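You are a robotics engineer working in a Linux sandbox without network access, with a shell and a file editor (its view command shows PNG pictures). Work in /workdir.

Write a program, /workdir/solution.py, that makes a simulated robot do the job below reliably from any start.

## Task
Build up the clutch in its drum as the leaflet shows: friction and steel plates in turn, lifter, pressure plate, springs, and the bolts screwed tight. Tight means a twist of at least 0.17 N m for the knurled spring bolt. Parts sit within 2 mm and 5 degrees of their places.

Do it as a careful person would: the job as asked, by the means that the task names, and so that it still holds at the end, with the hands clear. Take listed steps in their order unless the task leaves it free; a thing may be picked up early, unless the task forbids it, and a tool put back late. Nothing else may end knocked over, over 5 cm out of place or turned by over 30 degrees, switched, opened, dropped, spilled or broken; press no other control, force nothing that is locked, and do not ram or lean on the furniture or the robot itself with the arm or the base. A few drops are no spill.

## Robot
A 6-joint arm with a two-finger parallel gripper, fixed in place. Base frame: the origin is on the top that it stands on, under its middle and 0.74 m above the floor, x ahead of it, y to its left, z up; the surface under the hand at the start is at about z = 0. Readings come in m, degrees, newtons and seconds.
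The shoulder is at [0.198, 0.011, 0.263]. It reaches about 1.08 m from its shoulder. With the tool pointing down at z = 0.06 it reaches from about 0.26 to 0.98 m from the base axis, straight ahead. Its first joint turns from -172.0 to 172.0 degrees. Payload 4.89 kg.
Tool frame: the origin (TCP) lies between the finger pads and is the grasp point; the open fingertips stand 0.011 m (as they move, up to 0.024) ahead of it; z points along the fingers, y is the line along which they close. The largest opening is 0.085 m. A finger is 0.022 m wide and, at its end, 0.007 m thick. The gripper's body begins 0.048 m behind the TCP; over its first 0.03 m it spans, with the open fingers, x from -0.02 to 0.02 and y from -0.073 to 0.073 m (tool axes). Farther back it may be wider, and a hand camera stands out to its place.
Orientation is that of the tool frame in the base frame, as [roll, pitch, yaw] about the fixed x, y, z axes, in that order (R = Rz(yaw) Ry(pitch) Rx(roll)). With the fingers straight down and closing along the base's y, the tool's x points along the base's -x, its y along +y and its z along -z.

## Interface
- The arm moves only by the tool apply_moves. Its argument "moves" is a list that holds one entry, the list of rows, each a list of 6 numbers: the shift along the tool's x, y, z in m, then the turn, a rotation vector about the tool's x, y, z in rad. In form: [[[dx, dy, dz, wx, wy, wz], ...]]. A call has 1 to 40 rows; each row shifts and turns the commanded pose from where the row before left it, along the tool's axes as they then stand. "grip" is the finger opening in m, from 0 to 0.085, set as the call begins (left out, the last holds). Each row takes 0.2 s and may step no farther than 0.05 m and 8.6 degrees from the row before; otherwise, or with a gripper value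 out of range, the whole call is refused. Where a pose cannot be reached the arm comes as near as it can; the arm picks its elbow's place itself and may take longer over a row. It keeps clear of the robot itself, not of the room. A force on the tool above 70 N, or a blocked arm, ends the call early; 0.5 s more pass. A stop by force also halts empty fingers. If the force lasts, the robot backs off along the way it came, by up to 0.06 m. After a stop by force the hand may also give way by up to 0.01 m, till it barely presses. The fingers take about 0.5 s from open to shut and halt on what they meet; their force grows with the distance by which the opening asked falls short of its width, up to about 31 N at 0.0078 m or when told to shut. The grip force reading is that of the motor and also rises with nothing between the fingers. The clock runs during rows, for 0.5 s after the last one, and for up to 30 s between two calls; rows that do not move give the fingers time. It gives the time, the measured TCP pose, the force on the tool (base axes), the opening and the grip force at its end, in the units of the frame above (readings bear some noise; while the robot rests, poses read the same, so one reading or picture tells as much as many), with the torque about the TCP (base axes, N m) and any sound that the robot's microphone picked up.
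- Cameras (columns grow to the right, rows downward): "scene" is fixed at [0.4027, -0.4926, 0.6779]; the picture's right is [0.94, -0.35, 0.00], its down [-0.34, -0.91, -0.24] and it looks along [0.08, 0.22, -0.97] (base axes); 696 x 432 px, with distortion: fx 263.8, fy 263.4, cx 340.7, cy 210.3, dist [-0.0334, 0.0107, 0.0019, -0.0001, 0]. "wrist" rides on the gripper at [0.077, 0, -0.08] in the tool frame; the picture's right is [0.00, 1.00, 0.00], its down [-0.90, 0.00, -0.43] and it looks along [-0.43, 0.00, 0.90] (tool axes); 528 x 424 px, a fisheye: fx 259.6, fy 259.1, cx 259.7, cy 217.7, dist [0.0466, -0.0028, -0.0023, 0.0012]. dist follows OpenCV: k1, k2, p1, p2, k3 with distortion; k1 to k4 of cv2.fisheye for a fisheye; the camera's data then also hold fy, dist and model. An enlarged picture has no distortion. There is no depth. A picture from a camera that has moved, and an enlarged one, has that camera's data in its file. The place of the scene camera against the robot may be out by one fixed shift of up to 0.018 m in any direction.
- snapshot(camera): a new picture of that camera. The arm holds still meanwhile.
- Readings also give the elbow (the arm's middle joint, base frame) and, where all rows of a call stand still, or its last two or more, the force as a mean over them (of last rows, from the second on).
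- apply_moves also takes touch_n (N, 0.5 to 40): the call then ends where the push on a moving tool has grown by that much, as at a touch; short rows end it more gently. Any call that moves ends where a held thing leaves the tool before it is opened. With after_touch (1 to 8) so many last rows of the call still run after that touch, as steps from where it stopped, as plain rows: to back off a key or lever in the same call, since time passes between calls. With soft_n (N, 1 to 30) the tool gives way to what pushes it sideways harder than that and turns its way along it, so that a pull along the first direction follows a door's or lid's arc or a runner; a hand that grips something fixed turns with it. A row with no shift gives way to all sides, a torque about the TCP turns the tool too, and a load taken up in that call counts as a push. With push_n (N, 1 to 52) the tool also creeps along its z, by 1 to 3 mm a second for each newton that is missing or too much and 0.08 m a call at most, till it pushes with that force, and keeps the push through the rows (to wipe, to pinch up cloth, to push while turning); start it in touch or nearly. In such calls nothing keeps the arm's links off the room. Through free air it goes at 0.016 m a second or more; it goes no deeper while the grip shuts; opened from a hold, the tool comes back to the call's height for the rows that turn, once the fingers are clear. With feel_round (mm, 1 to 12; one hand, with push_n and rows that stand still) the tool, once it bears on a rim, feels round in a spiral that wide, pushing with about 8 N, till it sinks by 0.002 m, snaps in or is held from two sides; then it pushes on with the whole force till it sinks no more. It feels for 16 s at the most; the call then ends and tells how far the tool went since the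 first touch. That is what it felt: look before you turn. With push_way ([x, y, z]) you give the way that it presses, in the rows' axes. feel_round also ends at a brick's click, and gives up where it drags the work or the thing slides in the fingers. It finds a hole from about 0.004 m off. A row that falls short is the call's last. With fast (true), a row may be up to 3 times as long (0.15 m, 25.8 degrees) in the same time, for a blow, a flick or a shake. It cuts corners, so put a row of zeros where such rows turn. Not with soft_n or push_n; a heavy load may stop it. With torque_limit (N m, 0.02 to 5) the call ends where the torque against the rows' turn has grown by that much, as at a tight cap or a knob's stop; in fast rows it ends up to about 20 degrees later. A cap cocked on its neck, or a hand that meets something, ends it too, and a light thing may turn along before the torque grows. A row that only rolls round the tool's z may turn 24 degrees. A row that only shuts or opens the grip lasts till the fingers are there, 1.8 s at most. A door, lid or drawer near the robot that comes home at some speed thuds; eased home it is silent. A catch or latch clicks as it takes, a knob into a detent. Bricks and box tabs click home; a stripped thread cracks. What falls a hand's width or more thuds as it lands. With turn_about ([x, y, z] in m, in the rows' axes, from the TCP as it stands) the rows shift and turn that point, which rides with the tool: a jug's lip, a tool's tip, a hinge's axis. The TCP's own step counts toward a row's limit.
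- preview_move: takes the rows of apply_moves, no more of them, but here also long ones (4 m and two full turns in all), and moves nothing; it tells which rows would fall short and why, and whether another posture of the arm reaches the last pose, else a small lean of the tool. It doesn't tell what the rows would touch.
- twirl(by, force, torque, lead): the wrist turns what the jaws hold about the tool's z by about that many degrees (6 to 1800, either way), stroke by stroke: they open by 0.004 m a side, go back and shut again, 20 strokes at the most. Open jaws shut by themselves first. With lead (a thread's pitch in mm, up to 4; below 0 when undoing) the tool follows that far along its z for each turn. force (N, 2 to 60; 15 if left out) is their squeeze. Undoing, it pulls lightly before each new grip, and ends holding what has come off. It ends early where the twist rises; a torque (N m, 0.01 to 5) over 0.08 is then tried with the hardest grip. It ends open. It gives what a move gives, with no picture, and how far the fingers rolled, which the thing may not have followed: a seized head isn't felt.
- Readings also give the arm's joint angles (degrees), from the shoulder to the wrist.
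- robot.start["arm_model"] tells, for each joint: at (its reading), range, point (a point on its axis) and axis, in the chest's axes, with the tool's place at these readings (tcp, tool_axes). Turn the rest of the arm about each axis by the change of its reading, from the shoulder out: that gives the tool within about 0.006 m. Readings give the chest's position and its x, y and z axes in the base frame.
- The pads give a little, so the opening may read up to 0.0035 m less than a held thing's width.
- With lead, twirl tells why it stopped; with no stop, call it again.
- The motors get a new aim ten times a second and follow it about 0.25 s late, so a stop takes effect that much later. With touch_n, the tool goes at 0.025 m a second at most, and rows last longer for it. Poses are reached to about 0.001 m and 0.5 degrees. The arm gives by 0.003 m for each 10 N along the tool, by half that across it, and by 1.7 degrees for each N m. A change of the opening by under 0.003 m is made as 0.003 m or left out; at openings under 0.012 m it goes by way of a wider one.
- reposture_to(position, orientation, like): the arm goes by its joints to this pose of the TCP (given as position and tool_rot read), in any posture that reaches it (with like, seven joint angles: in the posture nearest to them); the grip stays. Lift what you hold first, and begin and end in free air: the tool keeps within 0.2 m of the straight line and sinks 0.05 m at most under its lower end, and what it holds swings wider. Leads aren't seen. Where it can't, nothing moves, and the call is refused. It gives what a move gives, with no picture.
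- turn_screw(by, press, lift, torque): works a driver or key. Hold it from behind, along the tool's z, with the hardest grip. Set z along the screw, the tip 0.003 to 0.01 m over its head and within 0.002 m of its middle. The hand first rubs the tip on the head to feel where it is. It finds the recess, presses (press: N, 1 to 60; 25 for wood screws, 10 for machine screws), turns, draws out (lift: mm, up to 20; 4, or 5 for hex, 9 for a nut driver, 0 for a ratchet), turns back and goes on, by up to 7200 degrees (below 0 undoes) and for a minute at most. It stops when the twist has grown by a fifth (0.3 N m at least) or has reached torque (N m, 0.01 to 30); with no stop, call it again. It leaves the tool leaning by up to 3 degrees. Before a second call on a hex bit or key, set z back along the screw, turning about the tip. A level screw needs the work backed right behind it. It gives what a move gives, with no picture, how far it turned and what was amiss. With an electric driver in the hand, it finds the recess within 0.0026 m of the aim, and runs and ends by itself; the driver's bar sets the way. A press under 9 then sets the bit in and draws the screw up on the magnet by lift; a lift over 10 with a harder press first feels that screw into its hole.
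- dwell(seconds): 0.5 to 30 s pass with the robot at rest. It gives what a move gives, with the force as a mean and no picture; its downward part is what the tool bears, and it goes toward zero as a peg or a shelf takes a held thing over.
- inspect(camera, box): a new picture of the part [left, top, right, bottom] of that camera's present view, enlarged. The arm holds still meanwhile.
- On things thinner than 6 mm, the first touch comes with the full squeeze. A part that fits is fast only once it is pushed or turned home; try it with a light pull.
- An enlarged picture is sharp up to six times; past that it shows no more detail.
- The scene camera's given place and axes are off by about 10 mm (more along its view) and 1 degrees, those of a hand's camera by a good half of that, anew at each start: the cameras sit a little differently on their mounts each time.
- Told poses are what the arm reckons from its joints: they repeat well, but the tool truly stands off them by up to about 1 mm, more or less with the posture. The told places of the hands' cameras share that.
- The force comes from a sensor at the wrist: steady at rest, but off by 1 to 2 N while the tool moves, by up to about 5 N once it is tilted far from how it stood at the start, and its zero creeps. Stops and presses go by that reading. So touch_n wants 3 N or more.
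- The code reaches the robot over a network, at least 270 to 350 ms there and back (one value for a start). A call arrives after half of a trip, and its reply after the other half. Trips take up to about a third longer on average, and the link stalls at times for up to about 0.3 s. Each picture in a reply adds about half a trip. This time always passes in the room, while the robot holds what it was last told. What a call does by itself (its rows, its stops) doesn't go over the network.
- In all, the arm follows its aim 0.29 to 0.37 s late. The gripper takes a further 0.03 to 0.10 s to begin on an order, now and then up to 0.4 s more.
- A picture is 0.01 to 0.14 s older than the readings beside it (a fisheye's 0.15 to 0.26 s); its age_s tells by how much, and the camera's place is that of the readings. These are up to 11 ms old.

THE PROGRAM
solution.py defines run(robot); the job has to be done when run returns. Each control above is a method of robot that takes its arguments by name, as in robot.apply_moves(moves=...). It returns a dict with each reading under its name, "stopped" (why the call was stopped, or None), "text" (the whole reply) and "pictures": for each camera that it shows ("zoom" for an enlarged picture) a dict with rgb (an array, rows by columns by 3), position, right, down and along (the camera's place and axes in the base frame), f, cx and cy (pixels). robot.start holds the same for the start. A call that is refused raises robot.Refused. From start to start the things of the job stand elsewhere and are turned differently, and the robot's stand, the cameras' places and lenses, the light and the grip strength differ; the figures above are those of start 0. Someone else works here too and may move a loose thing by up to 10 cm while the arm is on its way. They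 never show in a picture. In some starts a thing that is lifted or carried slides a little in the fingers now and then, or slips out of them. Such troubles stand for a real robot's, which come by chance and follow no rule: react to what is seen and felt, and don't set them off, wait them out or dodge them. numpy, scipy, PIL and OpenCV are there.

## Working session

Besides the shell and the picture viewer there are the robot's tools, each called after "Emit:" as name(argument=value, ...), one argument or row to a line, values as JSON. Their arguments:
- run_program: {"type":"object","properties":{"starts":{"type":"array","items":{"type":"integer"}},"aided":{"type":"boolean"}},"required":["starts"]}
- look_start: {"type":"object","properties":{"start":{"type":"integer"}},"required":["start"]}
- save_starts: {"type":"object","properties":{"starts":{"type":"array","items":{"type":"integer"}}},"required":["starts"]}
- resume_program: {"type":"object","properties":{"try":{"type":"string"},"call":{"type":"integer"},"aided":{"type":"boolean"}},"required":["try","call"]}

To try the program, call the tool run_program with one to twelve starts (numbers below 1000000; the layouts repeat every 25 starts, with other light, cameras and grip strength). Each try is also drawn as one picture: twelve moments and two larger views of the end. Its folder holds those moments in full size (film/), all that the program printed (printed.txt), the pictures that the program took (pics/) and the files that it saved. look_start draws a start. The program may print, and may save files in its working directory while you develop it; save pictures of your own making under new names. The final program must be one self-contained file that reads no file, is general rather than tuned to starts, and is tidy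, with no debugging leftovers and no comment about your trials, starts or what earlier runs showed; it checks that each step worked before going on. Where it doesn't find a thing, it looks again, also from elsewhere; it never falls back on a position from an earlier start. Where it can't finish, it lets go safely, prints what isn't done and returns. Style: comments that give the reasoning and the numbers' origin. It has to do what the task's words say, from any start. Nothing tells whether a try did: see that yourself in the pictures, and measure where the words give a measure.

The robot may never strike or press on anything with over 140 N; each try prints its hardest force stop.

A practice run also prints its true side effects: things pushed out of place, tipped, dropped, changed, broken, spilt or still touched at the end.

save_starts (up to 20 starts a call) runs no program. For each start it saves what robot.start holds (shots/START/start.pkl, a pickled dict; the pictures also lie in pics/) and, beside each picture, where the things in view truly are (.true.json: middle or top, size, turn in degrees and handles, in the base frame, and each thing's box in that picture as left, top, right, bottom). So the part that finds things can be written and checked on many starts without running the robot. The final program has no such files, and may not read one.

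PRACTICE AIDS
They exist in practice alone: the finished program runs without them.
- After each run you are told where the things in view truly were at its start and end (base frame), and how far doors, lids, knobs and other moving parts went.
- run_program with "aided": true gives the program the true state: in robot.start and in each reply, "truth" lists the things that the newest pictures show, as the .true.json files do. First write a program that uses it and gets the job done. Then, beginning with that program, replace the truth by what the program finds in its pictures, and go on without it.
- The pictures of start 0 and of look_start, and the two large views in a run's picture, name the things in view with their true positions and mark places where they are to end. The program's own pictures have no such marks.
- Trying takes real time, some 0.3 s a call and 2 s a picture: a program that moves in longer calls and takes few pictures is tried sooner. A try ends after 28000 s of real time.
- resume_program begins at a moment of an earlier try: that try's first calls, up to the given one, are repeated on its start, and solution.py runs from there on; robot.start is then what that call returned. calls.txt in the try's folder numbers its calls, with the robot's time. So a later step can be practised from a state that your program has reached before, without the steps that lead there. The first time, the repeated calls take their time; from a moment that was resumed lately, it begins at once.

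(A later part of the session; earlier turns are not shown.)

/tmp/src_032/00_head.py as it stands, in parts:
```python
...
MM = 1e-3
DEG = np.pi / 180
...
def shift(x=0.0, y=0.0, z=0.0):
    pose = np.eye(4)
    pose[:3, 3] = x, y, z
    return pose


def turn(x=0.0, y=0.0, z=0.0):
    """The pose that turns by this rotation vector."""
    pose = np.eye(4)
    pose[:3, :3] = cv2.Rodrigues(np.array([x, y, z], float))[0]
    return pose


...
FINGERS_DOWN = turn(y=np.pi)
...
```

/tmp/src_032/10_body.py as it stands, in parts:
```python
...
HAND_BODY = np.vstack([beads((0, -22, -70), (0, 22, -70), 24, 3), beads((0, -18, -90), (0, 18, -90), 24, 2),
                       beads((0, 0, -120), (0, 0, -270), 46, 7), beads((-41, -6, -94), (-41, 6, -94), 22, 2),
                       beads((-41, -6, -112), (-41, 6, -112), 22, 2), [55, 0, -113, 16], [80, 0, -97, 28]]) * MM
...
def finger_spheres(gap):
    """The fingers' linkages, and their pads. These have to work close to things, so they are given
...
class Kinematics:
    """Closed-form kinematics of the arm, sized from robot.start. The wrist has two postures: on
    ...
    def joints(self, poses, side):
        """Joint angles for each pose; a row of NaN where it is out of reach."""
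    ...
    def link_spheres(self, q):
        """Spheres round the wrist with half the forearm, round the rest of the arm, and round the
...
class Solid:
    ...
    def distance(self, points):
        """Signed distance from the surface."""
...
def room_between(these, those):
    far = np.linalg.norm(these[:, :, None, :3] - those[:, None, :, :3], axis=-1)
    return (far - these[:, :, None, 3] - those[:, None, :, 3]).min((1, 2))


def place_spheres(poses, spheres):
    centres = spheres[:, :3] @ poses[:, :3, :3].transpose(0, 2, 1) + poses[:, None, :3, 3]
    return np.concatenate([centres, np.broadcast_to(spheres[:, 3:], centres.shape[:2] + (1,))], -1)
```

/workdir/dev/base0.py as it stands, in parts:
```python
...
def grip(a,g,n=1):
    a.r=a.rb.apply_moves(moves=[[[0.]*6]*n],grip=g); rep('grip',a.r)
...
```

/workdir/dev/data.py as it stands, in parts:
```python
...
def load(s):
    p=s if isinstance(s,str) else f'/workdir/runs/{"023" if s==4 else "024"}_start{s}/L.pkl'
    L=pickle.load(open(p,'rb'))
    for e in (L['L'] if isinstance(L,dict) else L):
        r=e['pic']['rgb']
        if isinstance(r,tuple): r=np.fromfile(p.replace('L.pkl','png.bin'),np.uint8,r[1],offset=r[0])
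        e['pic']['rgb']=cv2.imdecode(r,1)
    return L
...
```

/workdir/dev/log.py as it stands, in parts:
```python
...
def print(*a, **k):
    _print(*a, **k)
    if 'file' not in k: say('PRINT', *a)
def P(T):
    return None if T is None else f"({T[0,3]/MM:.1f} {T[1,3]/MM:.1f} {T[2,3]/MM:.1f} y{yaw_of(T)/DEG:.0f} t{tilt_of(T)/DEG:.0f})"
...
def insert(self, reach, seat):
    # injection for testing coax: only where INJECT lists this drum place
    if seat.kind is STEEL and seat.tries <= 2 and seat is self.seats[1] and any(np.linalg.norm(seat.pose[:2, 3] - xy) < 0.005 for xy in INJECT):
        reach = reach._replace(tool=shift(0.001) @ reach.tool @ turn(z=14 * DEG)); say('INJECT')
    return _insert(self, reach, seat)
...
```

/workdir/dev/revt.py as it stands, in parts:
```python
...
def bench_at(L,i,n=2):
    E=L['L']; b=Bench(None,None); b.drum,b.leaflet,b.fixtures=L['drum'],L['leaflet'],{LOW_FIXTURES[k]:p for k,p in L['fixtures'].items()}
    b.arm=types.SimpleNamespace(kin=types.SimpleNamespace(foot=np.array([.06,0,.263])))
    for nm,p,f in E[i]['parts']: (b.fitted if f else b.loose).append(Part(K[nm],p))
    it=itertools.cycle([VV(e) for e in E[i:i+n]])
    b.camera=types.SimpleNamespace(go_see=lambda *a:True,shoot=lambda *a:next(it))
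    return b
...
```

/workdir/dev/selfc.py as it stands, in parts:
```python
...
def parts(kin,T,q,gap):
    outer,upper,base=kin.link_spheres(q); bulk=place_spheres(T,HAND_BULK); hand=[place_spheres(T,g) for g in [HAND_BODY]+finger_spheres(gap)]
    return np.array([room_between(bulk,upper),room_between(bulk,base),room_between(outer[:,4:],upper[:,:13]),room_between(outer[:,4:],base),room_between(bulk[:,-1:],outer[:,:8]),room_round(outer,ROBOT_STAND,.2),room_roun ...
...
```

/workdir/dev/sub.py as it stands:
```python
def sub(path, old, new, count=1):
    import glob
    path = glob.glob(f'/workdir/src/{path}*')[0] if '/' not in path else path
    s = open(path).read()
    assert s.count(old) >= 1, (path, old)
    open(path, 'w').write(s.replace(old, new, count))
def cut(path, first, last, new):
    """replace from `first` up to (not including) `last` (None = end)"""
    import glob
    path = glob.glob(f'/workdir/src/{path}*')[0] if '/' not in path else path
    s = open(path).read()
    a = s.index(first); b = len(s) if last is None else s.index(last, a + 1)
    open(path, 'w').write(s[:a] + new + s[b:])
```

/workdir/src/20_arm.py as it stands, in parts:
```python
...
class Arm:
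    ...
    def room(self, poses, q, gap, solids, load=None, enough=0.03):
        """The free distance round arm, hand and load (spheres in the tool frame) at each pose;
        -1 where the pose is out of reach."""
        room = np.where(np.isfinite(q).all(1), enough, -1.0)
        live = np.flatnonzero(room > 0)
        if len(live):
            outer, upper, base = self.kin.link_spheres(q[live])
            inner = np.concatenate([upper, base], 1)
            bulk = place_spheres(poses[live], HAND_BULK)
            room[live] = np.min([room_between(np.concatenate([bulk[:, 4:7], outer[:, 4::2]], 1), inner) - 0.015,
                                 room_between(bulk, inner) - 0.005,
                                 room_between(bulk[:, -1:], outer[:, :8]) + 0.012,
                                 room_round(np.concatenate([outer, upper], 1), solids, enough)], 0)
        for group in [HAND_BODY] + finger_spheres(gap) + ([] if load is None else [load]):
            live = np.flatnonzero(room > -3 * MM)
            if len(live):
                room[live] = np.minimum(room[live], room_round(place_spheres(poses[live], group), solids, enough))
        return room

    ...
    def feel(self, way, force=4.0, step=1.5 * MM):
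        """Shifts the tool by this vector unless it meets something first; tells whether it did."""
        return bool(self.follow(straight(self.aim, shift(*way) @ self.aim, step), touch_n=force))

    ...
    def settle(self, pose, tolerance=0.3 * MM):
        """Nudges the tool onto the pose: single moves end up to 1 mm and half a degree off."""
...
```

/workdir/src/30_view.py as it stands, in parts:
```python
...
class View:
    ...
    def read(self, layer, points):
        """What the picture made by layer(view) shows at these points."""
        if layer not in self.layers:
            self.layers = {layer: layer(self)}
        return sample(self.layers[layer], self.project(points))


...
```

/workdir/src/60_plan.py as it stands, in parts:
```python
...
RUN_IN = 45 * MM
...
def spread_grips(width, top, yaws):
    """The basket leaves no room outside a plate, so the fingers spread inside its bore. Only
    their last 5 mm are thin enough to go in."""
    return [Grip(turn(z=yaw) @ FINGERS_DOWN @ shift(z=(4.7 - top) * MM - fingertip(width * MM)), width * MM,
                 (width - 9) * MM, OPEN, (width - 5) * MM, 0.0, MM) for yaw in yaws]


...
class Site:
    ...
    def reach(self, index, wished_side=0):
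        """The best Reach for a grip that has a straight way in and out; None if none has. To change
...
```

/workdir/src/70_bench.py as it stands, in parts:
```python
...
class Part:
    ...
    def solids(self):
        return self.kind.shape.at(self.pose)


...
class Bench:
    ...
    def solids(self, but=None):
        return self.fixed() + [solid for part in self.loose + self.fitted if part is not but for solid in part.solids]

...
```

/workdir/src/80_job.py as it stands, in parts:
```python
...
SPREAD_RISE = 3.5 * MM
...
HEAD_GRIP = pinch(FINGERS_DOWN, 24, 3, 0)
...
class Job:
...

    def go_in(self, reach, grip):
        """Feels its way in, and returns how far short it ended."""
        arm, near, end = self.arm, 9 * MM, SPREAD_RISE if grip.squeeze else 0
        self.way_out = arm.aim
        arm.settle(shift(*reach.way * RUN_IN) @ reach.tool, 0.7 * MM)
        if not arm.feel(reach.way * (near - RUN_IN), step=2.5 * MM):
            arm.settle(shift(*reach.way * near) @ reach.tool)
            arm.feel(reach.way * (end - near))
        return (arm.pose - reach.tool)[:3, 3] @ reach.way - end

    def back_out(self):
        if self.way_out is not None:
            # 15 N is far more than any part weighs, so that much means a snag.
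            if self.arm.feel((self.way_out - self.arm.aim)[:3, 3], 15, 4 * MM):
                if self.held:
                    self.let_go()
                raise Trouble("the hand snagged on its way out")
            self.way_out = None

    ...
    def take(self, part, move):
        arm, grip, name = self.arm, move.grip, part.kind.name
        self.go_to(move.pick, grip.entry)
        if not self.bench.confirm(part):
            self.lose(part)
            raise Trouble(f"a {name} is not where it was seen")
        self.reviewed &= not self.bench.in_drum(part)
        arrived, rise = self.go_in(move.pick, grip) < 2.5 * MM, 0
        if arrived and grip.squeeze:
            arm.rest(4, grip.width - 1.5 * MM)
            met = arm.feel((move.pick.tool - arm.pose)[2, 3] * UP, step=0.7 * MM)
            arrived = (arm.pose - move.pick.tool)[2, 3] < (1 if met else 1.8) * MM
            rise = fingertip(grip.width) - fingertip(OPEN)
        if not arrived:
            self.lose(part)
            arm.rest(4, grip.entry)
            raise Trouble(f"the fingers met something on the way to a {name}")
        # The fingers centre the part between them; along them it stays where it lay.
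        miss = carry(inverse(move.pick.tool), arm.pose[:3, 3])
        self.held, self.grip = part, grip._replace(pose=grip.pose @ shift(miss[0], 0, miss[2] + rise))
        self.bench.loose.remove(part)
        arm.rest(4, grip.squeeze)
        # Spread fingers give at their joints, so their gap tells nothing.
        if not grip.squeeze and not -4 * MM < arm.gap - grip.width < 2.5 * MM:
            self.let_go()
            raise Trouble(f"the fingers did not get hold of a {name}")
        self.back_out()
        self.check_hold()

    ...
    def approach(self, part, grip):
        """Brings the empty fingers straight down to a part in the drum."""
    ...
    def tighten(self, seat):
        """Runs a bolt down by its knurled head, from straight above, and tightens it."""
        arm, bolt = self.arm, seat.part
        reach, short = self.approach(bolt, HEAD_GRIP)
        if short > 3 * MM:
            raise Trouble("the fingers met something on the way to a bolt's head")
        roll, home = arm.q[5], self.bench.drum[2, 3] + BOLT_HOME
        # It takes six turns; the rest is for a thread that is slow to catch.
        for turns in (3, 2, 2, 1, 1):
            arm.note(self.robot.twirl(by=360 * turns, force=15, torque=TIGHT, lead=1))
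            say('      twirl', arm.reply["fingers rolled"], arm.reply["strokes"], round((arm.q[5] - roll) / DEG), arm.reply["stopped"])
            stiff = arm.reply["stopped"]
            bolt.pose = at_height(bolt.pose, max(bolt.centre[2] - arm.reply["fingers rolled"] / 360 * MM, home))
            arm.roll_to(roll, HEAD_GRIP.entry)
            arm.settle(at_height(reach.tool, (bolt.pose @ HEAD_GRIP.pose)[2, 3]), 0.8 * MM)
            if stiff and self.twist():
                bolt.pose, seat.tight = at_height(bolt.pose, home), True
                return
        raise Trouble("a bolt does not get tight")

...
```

View /tmp/a.png

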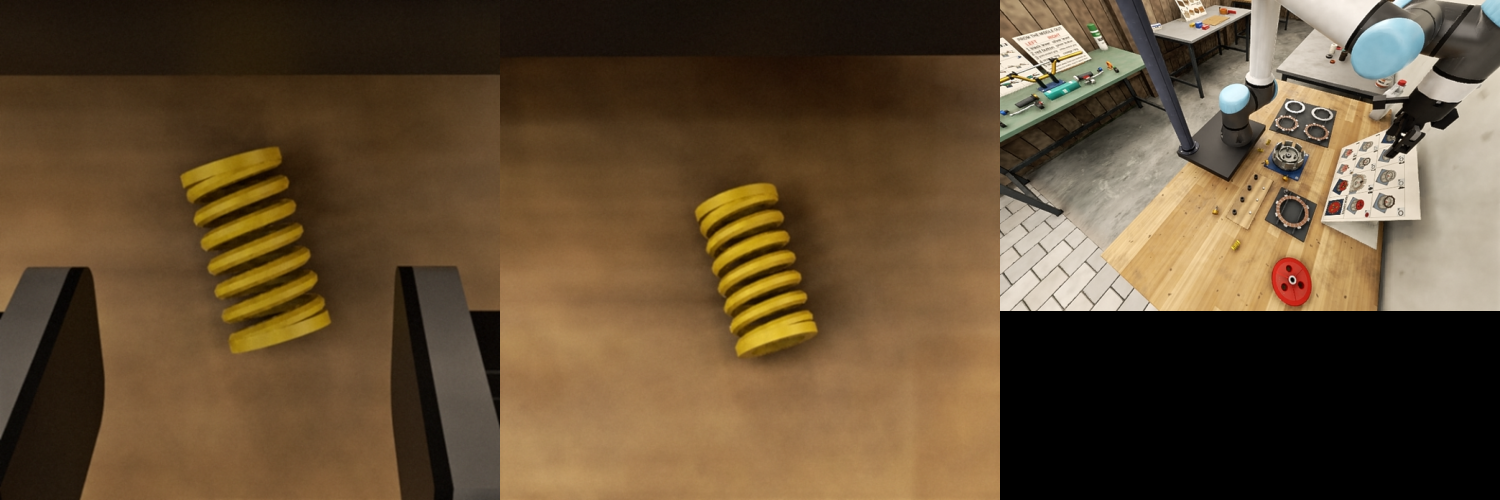

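```bash
cd /workdir && export OMP_NUM_THREADS=1; cat > /tmp/v.py <<'EOF'
exec(open('/workdir/dev/selfc.py').read())
L=load('runs/032_start63/L.pkl'); E=L['L']; b=bench_at(L,100,1); kin=Kinematics(pickle.load(open("shots/13/start.pkl",'rb')))
sp=min(b.loose,key=lambda p:np.linalg.norm(p.centre-[.17,.044,0])); W=b.solids(sp); print(P(b.leaflet),P(b.drum))
print('hand-up hand-base wr-up wr-base cam-fore wr-stand body-stand fing-stand | links hand')
for side in (-1,1):
  for head in (-40,-25,-15,0,18,35,50,65,80,108,-72):
    for lean in (25,30,35,40,45,50,60,65):
      for roll in (0,180):
        T=shift(.17,.044,.008)@turn(z=head*DEG)@turn(y=lean*DEG)@shift(z=.022)@FINGERS_DOWN@turn(z=roll*DEG); q=kin.joints(T,side)
        if not np.isfinite(q).all(): continue
        o,u,_=kin.link_spheres(q); S=np.concatenate([o,u],1)[0]; d=[(s.distance(S[:,:3])-S[:,3]).min() for s in W]
        h=min((s.distance(x[:,:3])-x[:,3]).min() for s in W for x in place_spheres(T[None],np.vstack([HAND_BODY]+finger_spheres(.035)[:2])))
        r=parts(kin,T[None],q,.035)
        if min(r.min(),min(d)/MM+5,h/MM)>-8: print(side,head,lean,roll,(q[0]/DEG).round().astype(int),r.round().astype(int),round(min(d)/MM),P(W[np.argmin(d)].pose),round(h/MM))
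EOF
python /tmp/v.py
```

```text
(530.0 51.9 0.0 y-89 t0) (309.7 49.5 -0.4 y-0 t0)
hand-up hand-base wr-up wr-base cam-fore wr-stand body-stand fing-stand | links hand
-1 -40 35 180 [-49  46 139 -30 -95  -7] [47 11 45 65 79 30 12 -5] 30 (22.5 -45.0 89.0 y0 t0) -5
-1 -40 40 180 [-48  50 136 -34 -95  -6] [61 17 61 87 78 26 17  0] 26 (22.5 -45.0 89.0 y0 t0) -8
-1 -25 25 0 [-40  38 143 -23 -96 166] [ 26  -1  25  36 144  71  12   0] 71 (22.5 -45.0 89.0 y0 t0) 0
-1 -15 25 0 [-34  38 142 -24 -98 163] [ 34  -4  31  45 140  90  18   7] 79 (343.3 -7.6 50.4 y-60 t0) 3
-1 -15 25 180 [-34  38 142 -24 -98 -17] [34 21 31 45 84 90 13  7] 79 (343.3 -7.6 50.4 y-60 t0) -7
-1 -15 30 0 [-32  42 138 -29 -98 165] [ 41   5  49  70 141  95  21  13] 65 (343.3 -7.6 50.4 y-60 t0) -5
-1 0 25 0 [ -25   38  140  -25 -100  157] [ 43  -7  39  54 134 115  20  19] 74 (366.8 15.9 50.4 y-31 t0) 4
-1 0 30 0 [ -23   41  137  -30 -101  160] [ 53   3  57  79 135 126  21  24] 57 (366.8 15.9 50.4 y-31 t0) 2
-1 0 35 0 [ -21   45  133  -35 -102  163] [ 60  15  75 103 137 137  23  26] 43 (373.8 32.9 50.4 y-15 t0) -3
-1 18 30 0 [ -13   41  136  -30 -105  153] [ 65   3  62  85 127 136  21  10] 57 (373.9 66.1 50.4 y14 t0) -5
-1 35 30 0 [  -4   40  136  -28 -108  145] [ 65   3  62  83 118 124  11  -5] 64 (366.8 83.1 50.4 y30 t0) -5
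1 65 60 0 [ 26  35 146 127 123 -22] [142  47  76  91  21  93   8  -2] 73 (237.4 379.5 9.5 y94 t0) -7
1 80 60 0 [ 35  36 149 134 128 -26] [143  38  57  68   9  73  -7  -4] 73 (22.5 -45.0 89.0 y0 t0) -7
1 80 65 0 [ 37  39 146 127 128 -22] [150  41  77  92  10  71   2   4] 54 (175.6 375.2 9.5 y94 t0) -2
```

```bash
cd /workdir && export OMP_NUM_THREADS=1; python - <<'EOF'
import sys; sys.path.insert(0,'dev')
from sub import *
sub('20','''            room[live] = np.min([room_between(np.concatenate([bulk[:, 4:7], outer[:, 4::2]], 1), inner) - 0.015,
                                 room_between(bulk, inner) - 0.005,
''','''            # Within 20 mm of itself the arm may halt a little short, so that room counts for a quarter.
            own = room_between(bulk, inner)
            room[live] = np.min([np.maximum(own - 0.015, own / 4 + 0.5 * MM), room_between(outer[:, 4::2], inner) - 0.015,
''')
sub('60','(width - 5) * MM, 0.0, MM) for yaw in yaws]','(width - 5) * MM, 0.0, 3 * MM) for yaw in yaws]')
cut('80','    def go_in(self, reach, grip):','    def back_out(self):','''    def go_in(self, reach, grip):
        """Feels its way in; tells whether it came near enough for a grip."""
        arm, near, end = self.arm, 9 * MM, SPREAD_RISE if grip.squeeze else 0
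        self.way_out = arm.aim
        arm.settle(shift(*reach.way * RUN_IN) @ reach.tool, 0.7 * MM)
        met = arm.feel(reach.way * (near - RUN_IN), step=2.5 * MM)
        if not met:
            arm.settle(shift(*reach.way * near) @ reach.tool)
            met = arm.feel(reach.way * (end - near))
        return (arm.pose - reach.tool)[:3, 3] @ reach.way - end < (2.5 if met else 5) * MM

''')
sub('80','arrived, rise = self.go_in(move.pick, grip) < 2.5 * MM, 0','arrived, rise = self.go_in(move.pick, grip), 0')
sub('80','''        reach, short = self.approach(bolt, HEAD_GRIP)
        if short > 3 * MM:''','''        reach, arrived = self.approach(bolt, HEAD_GRIP)
        if not arrived:''')
EOF
(V=1 python dev/mock.py runs/032_start{63,56} > /tmp/m1.txt 2>&1 &); timeout 550 python dev/mock.py runs/031_start62 runs/032_start{72,85,54,73,74}; cat /tmp/m1.txt
```

```text
Setback: no way to take hold of a friction plate.
Setback: no way to take hold of a friction plate.
Setback: no way to take hold of a friction plate.
Setback: no way to take hold of a friction plate.
Setback: no way to take hold of a friction plate.
Setback: no way to take hold of a friction plate.
Setback: no way to take hold of a friction plate.
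Setback: no way to take hold of a friction plate.
Setback: no way to take hold of a friction plate.
Setback: no way to take hold of a friction plate.
runs/031_start62 undone 16 t 28 flips 0 cpu 3 MB 114 low[1, 1, 1, 1]
Setback: no way to take hold of a friction plate.
Setback: no way to take hold of a friction plate.
Setback: no way to take hold of a friction plate.
Setback: no way to take hold of a friction plate.
Setback: no way to take hold of a friction plate.
Setback: no way to take hold of a friction plate.
Setback: no way to take hold of a friction plate.
Setback: no way to take hold of a friction plate.
Setback: no way to take hold of a friction plate.
Setback: no way to take hold of a friction plate.
runs/032_start72 undone 16 t 27 flips 0 cpu 4 MB 114 low[1, 1, 1, 1]
Setback: no way to take hold of a friction plate.
Setback: no way to take hold of a friction plate.
Setback: no way to take hold of a friction plate.
Setback: no way to take hold of a friction plate.
Setback: no way to take hold of a friction plate.
Setback: no way to take hold of a friction plate.
Setback: no way to take hold of a friction plate.
Setback: no way to take hold of a friction plate.
Setback: no way to take hold of a friction plate.
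runs/032_start85 undone 16 t 65 flips 0 cpu 12 MB 142 low[1, 1, 1, 1] | *lif(487 -653 30 t0) 1.0 w12 20/20
Setback: no way to take hold of a friction plate.
Setback: no way to take hold of a friction plate.
Setback: no way to take hold of a friction plate.
Setback: no way to take hold of a friction plate.
Setback: no way to take hold of a friction plate.
Setback: no way to take hold of a friction plate.
Setback: no way to take hold of a friction plate.
Setback: no way to take hold of a friction plate.
Setback: no way to take hold of a friction plate.
runs/032_start54 undone 16 t 62 flips 0 cpu 12 MB 142 low[1, 1, 1, 1] | *lif(771 -199 19 t0) 0.8 w12 10/10
Setback: no way to take hold of a friction plate.
Setback: no way to take hold of a friction plate.
Setback: no way to take hold of a friction plate.
Setback: no way to take hold of a friction plate.
Setback: no way to take hold of a friction plate.
Setback: no way to take hold of a friction plate.
Setback: no way to take hold of a friction plate.
Setback: no way to take hold of a friction plate.
Setback: no way to take hold of a friction plate.
runs/032_start73 undone 16 t 66 flips 0 cpu 12 MB 142 low[1, 1, 1, 1] | *lif(350 -514 10 t110) 1.7 w21 0/0
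Setback: no way to take hold of a friction plate.
Setback: no way to take hold of a friction plate.
Setback: no way to take hold of a friction plate.
Setback: no way to take hold of a friction plate.
Setback: no way to take hold of a friction plate.
Setback: no way to take hold of a friction plate.
Setback: no way to take hold of a friction plate.
Setback: no way to take hold of a friction plate.
Setback: no way to take hold of a friction plate.
Setback: no way to take hold of a friction plate.
runs/032_start74 undone 16 t 27 flips 0 cpu 4 MB 142 low[1, 1, 1, 1]
Setback: no way to take hold of a friction plate.
Setback: no way to take hold of a friction plate.
Setback: no way to take hold of a friction plate.
Setback: no way to take hold of a friction plate.
Setback: no way to take hold of a friction plate.
Setback: no way to take hold of a friction plate.
Setback: no way to take hold of a friction plate.
Setback: no way to take hold of a friction plate.
Setback: no way to take hold of a friction plate.
runs/032_start63 undone 16 t 87 flips 2 cpu 13 MB 140 low[-1, -1, -1, -1] | *lif(368 -116 19 t0) 1.0 w12 10/10
Setback: no way to take hold of a friction plate.
Setback: no way to take hold of a friction plate.
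Setback: no way to take hold of a friction plate.
Setback: no way to take hold of a friction plate.
Setback: no way to take hold of a friction plate.
Setback: no way to take hold of a friction plate.
Setback: no way to take hold of a friction plate.
Setback: no way to take hold of a friction plate.
Setback: no way to take hold of a friction plate.
runs/032_start56 undone 16 t 64 flips 0 cpu 10 MB 140 low[1, 1, 1, 1] | *lif(813 -179 18 t90) 2.2 w8 10/10
```

```bash
cd /workdir; ls; wc -l src/*; cat build.sh; cat src/60_plan.py
```

```text
build.sh
dev
grid.py
mont.py
pics
runs
shots
solution.py
src
start0
tab.py
   126 src/00_head.py
   256 src/10_body.py
   199 src/20_arm.py
   257 src/30_view.py
   241 src/40_fit.py
   197 src/50_things.py
   214 src/60_plan.py
   322 src/70_bench.py
   459 src/80_job.py
  2271 total
#!/bin/sh
cd /workdir
if [ -n "$1" ]; then cat src/*.py "$@" > solution.py; else cat src/*.py | grep -v '^ *say(' > solution.py; fi
python -c "import runpy; runpy.run_path('/workdir/solution.py')"; rm -f log.txt png.bin


# ------------------------------------------------------------------------------ grips and plans

# pose: the tool in the part's frame. width: the gap at which the fingers meet the part. entry, squeeze
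# and release: the gaps asked for on the way in, to take hold, and to let go. berth: the least room
# that the hand needs. skew: how the tool stands turned from its pose till the fingers square the part up.
Grip = namedtuple("Grip", "pose width entry squeeze release cost berth skew", defaults=[np.eye(4)])
# A tool pose at a part, the wrist's side, and the direction of the straight way out.
Reach = namedtuple("Reach", "cost tool side way")
Move = namedtuple("Move", "cost grip pick place")
RUN_IN = 45 * MM


def pinch(pose, width, depth, cost, play=10, berth=0.8):
    """Fingers closing on something that wide, their tips depth past the pose's origin (mm)."""
    return Grip(pose @ shift(z=depth * MM - fingertip(width * MM)), width * MM, (width + play) * MM, 0,
                (width + play) * MM, cost, berth * MM)


def pinches(frame, width, length, cost=0.0, bulk=np.zeros((0, 3)), play=10):
    """Grips across the frame's y, at every angle to its z, along which a pad touches the part for
    at most that length (mm). The more of that line lies well within the pad, the less the part
    can swivel. The fingers keep clear of the points in bulk."""
    line = np.linspace(-length / 2, length / 2, 15)[:, None] * UP * MM
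    grips = []
    for pitch, aside, depth in itertools.product(compass(36), range(-9, 10, 3), (1.5, 3, 4.5, 7, 10)):
        pose = turn(y=pitch) @ shift(aside * MM)
        x, _, z = carry(inverse(pose), line).T / MM
        held = ramp(np.minimum(11 - abs(x), depth - z), 0, 3.5).mean()
        x, y, z = carry(inverse(frame @ pose), bulk[:, :3]).T / MM
        in_the_way = (abs(abs(y) - width / 2 - 9.1) < 9) & (abs(x) < 12) & (z < depth + 1)
        if held > 0.3 and not in_the_way.any():
            grips.append(pinch(frame @ pose, width, depth, cost + 0.6 / held, play))
    return grips


def barrel_grips(shape, radius, low, high, cost=0.0):
    return pinches(shift(z=(low + high) / 2 * MM), 2 * radius, high - low, cost, shape.edges)


def end_grips(low, high):
    """End to end: of use only to fetch a part out of a corner."""
    return [pinch(shift(z=(low + high) / 2 * MM) @ turn(x=side * DEG) @ shift(aside * MM), high - low, depth,
                  2 + abs(aside) / 10 + 2 / depth)
            for side in (-90, 90) for aside in range(-9, 10, 3) for depth in (2, 4, 6)]


def askew(grips):
    """Closing pads swing a lying cylinder into line, so the hand may also come at it slantwise."""
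    return [grip._replace(skew=turn(x=angle * DEG), entry=grip.entry + abs(angle) / 2 * MM, cost=grip.cost + abs(angle) / 30)
            for grip in grips if grip.cost < 1.35 for angle in (-33, -17, 17, 33)]


def spread_grips(width, top, yaws):
    """The basket leaves no room outside a plate, so the fingers spread inside its bore. Only
    their last 5 mm are thin enough to go in."""
    return [Grip(turn(z=yaw) @ FINGERS_DOWN @ shift(z=(4.7 - top) * MM - fingertip(width * MM)), width * MM,
                 (width - 9) * MM, OPEN, (width - 5) * MM, 0.0, 3 * MM) for yaw in yaws]


def wall_grips(underside):
    """A plate pinched by its 13 mm wall, between two tabs or teeth. The inner pad bears on the bore
    with its two edges alone, and both must reach below the plate: that allows a lean of 14 degrees.
    On a bare top, the fingertips have to go right down to the plate's underside."""
    wall = turn(z=22.5 * DEG) @ shift(y=55.3 * MM) @ FINGERS_DOWN
    return ([pinch(wall @ side @ turn(y=lean * DEG), 13.3, 4.6 + abs(lean) / 30, 1.5 + (lean / 15) ** 4, 14, 0.3)
             for side in spokes(2) for lean in (0, 6, -6, 10, -10, 14, -14)]
            + [pinch(wall @ side, 13.3, underside, 4, 14, -1) for side in spokes(2)])


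def boss_grips():
    """The pressure plate is held by its boss, clear of its face and of the ribs that run up to it."""
    bulk = np.vstack([copies(polyline([(12, 0, 8), (32, 0, 4)]), spokes(3, first=np.pi))]
                     + [circle(radius, 0.5) for radius in (16, 24)])
    return [grip for spoke in spokes(12)[:4] for grip in pinches(spoke @ shift(z=10 * MM), 24.2, 10, 0, bulk, 12)]


class Kind:
    """A kind of part. postures: those to look for; same: the turns that leave it looking the same;
    rests: how it lies on a flat top; grips: those to fit it with; fetch: more grips, with which a
    part that lies awkwardly is first laid somewhere better."""

    def __init__(self, name, count, shape, postures, same, rests, grips, fetch=()):
        self.name, self.count, self.shape, self.postures = name, count, shape, postures
        self.same, self.rests, self.grips, self.all_grips = np.array(same), rests, grips, grips + list(fetch)
        self.size = np.linalg.norm(shape.edges[:, :3], axis=1).max()
        self.small = self.size < 0.04
        self.spheres = np.pad(shape.edges[::len(shape.edges) // 60, :3], ((0, 0), (0, 1)))

    def agrees(self, seen, seat):
        """Whether a part seen in this pose is in that seat. Within a seat's own play and the error of
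        sight it can only be fully home; one that hangs on something is 8 mm higher or more."""
        tilt = min(tilt_of(seen @ same) for same in self.same)
        far, slant = (4.5, 10) if self.small else (2.3, 2.5)
        return apart(seen, seat)[0] < far * MM and tilt < slant * DEG


def lying(height, tilt=0):
    return shift(z=height * MM) @ turn(y=tilt * DEG)


FRICTION = Kind("friction plate", 3, FRICTION_SHAPE, spokes(120)[:15], spokes(8), [lying(1.75)],
                spread_grips(81.5, 1.5, compass(48)[:6]), wall_grips(1.75))
# The flat backs of the pads on two teeth square a steel plate up.
STEEL = Kind("steel plate", 2, STEEL_SHAPE, spokes(120)[:15], spokes(8), [lying(1)], spread_grips(77, 1, [0]), wall_grips(1))
PRESSURE = Kind("pressure plate", 1, PRESSURE_SHAPE, spokes(72)[:24], spokes(3), [lying(17)], boss_grips())
LIFTER = Kind("lifter", 1, LIFTER_SHAPE, any_way(), spokes(24), [lying(12.7), lying(10.4, 110)],
              barrel_grips(LIFTER_SHAPE, 5.9, 3, 13.3) + barrel_grips(LIFTER_SHAPE, 10.4, -1.8, 1.8, 1),
              barrel_grips(LIFTER_SHAPE, 4, -11.5, -3.5, 1) + end_grips(-12.7, 14.4))
SPRING = Kind("spring", 3, SPRING_SHAPE, any_way(90), spokes(24) + [spoke @ turn(x=np.pi) for spoke in spokes(24)],
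              [lying(8.25, 90)], barrel_grips(SPRING_SHAPE, 8.25, -1, 15, 0.1) + barrel_grips(SPRING_SHAPE, 8.25, -8, 8),
              end_grips(-15, 15) + askew(barrel_grips(SPRING_SHAPE, 8.25, -8, 8)))
BOLT = Kind("bolt", 3, BOLT_SHAPE, any_way(), spokes(24), [lying(12, 90)], barrel_grips(BOLT_SHAPE, 12, -5.4, 4.8),
            barrel_grips(BOLT_SHAPE, 2.85, -25, -9, 1.5) + end_grips(-27, 6))
KINDS = [FRICTION, STEEL, PRESSURE, SPRING, BOLT, LIFTER]


class Site:
    """A place where a part is taken up or set down, and how well the hand gets at it there.
    cost (grips x ways to hold the hand) is a first, hopeful rating till refine is called. Reaches
    like those that have failed cost more. At a seat, the only way in and out is the upright one."""

    def __init__(self, arm, kind, pose, grips, solids, failed, taking=False, seat=False):
        self.arm, self.kind, self.grips, self.solids, self.failed, self.seat = arm, kind, grips, solids, failed, seat
        self.refined = np.zeros(len(grips), bool)
        self.gaps = np.array([max(grip.entry, grip.width) if taking else grip.release for grip in grips])
        self.berths = np.array([grip.berth for grip in grips])
        self.sides = np.repeat([1, -1], len(kind.same))
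        self.frames = pose @ np.tile(kind.same, (2, 1, 1))
        self.hands = np.array([grip.skew @ grip.pose if taking else grip.pose for grip in grips])
        # Best is an upright hand whose fingers close level, with no joint near its limit.
        tipped, upward = (self.hands[:, :3, axis] @ self.frames[:, 2, :3].T for axis in (1, 2))
        lean = np.arccos(-upward.clip(-1, 1))
        self.cost = np.where(lean < 68 * DEG, 0.3 * (lean / (50 * DEG)) ** 4 + 2 * abs(tipped) + 0.4 * (self.sides < 0), np.inf)
        widths = np.array([grip.width for grip in grips])
        for width in set(widths):
            live = np.argwhere(np.isfinite(self.cost) & (widths == width)[:, None])
            for batch in np.array_split(live, len(live) // 8000 + 1):
                self.cost[tuple(batch.T)] += self.rough_cost(*batch.T, width)

    def tools(self, indices, ways):
        return self.frames[ways] @ self.hands[indices]

    def rough_cost(self, indices, ways, width):
        """Rates grips of one width by the joints, the fingertips and some of the hand's body."""
        tools, kin = self.tools(indices, ways), self.arm.kin
        cost = np.nan_to_num(0.5 * ramp(kin.spare(kin.joints(tools, self.sides[ways])), 12 * DEG, 0), nan=np.inf)
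        for failed in self.failed:
            here = (np.linalg.norm((tools - failed.tool)[:, :3, 3], axis=1) < 0.02) & (self.sides[ways] == failed.side)
            cost += 0.6 * here * sum(ramp(tools[:, :3, axis] @ failed.tool[:3, axis], 0.85, 1) for axis in (0, 2))
        tips = np.array([(x * PAD_HALF_WIDTH, y * (width / 2 + 3.5 * MM * (1 + back)), fingertip(width), 0)
                         for x, y, back in CORNERS])
        for spheres in (tips, HAND_BODY[1::4]):
            live = np.flatnonzero(np.isfinite(cost))
            room = room_round(place_spheres(tools[live], spheres), self.solids, MM)
            cost[live[room < self.berths[indices[live]]]] = np.inf
        return cost

    def room(self, tools, sides, gap):
        return self.arm.room(tools, self.arm.kin.joints(tools, sides), gap, self.solids, enough=5 * MM)

    def refine(self, indices):
        """Rates these grips with the whole arm. The fingertips must come close to what the part
        lies on, so the room to spare at their sides is judged 4 mm higher."""
        fresh = np.isin(np.arange(len(self.grips)), indices) & ~self.refined
        self.refined |= fresh
        for gap in set(self.gaps[fresh]):
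            live = np.nonzero(np.isfinite(self.cost) & (fresh & (self.gaps == gap))[:, None])
            room, higher = (self.room(shift(z=up) @ self.tools(*live), self.sides[live[1]], gap) for up in (0, 4 * MM))
            self.cost[live] += np.where(np.minimum(room, higher) < self.berths[live[0]], np.inf,
                                        1.5 * ramp(higher, 5 * MM, 0) ** 2 + 0.7 * ramp(room, 1.5 * MM, 0))

    def reach(self, index, wished_side=0):
        """The best Reach for a grip that has a straight way in and out; None if none has. To change
        its side the wrist is held high and level, from where a load that slips would fall far."""
        self.refine([index])
        cost = self.cost[index] + 0.9 * (self.sides == -wished_side)
        load = place_spheres(inverse(self.grips[index].pose)[None], self.kind.spheres)[0]
        for which in np.argsort(cost)[:np.isfinite(cost).sum()][:4]:
            tool, side = self.tools(index, which), self.sides[which]
            back = -tool[:3, 2]
            for way in unit([UP] if self.seat else [UP, UP + back, back] + [back + at[:3, 0] / 2 for at in spokes(6)]):
                poses = np.array([shift(*way * out) @ tool for out in np.linspace(0, RUN_IN, 10)])
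                # Neither the hand nor the part may come closer to anything than it is at the site.
                hand = self.room(poses, side, self.gaps[index])
                part = room_round(place_spheres(poses, load), [] if self.seat else self.solids)
                if hand.min() > min(hand[0], 3 * MM) - 0.5 * MM and part.min() > min(part[0], 0) - 0.5 * MM:
                    return Reach(cost[which], tool, side, way)
        return None


def plan_move(pick, place):
    """The cheapest Move between two sites, or None. Grips are tried in the order of their first rating."""
    own = np.array([grip.cost for grip in pick.grips])

    def totals():
        return own + pick.cost.min(1) + place.cost.min(1)

    hoped, best = totals(), Move(np.inf, None, None, None)
    order = np.argsort(hoped)[:np.isfinite(hoped).sum()]
    for first in range(0, len(order), 40):
        batch = order[first:first + 40]
        if hoped[batch[0]] > best.cost - 0.15:
            break
        pick.refine(batch)
        place.refine(batch[totals()[batch] < best.cost])
        for index in batch[np.argsort(totals()[batch])]:
            if totals()[index] < best.cost:
                there = place.reach(index)
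                here = there and pick.reach(index, there.side)
                if here and own[index] + here.cost + there.cost < best.cost:
                    best = Move(own[index] + here.cost + there.cost, pick.grips[index], here, there)
    return best if best.grip else None
```

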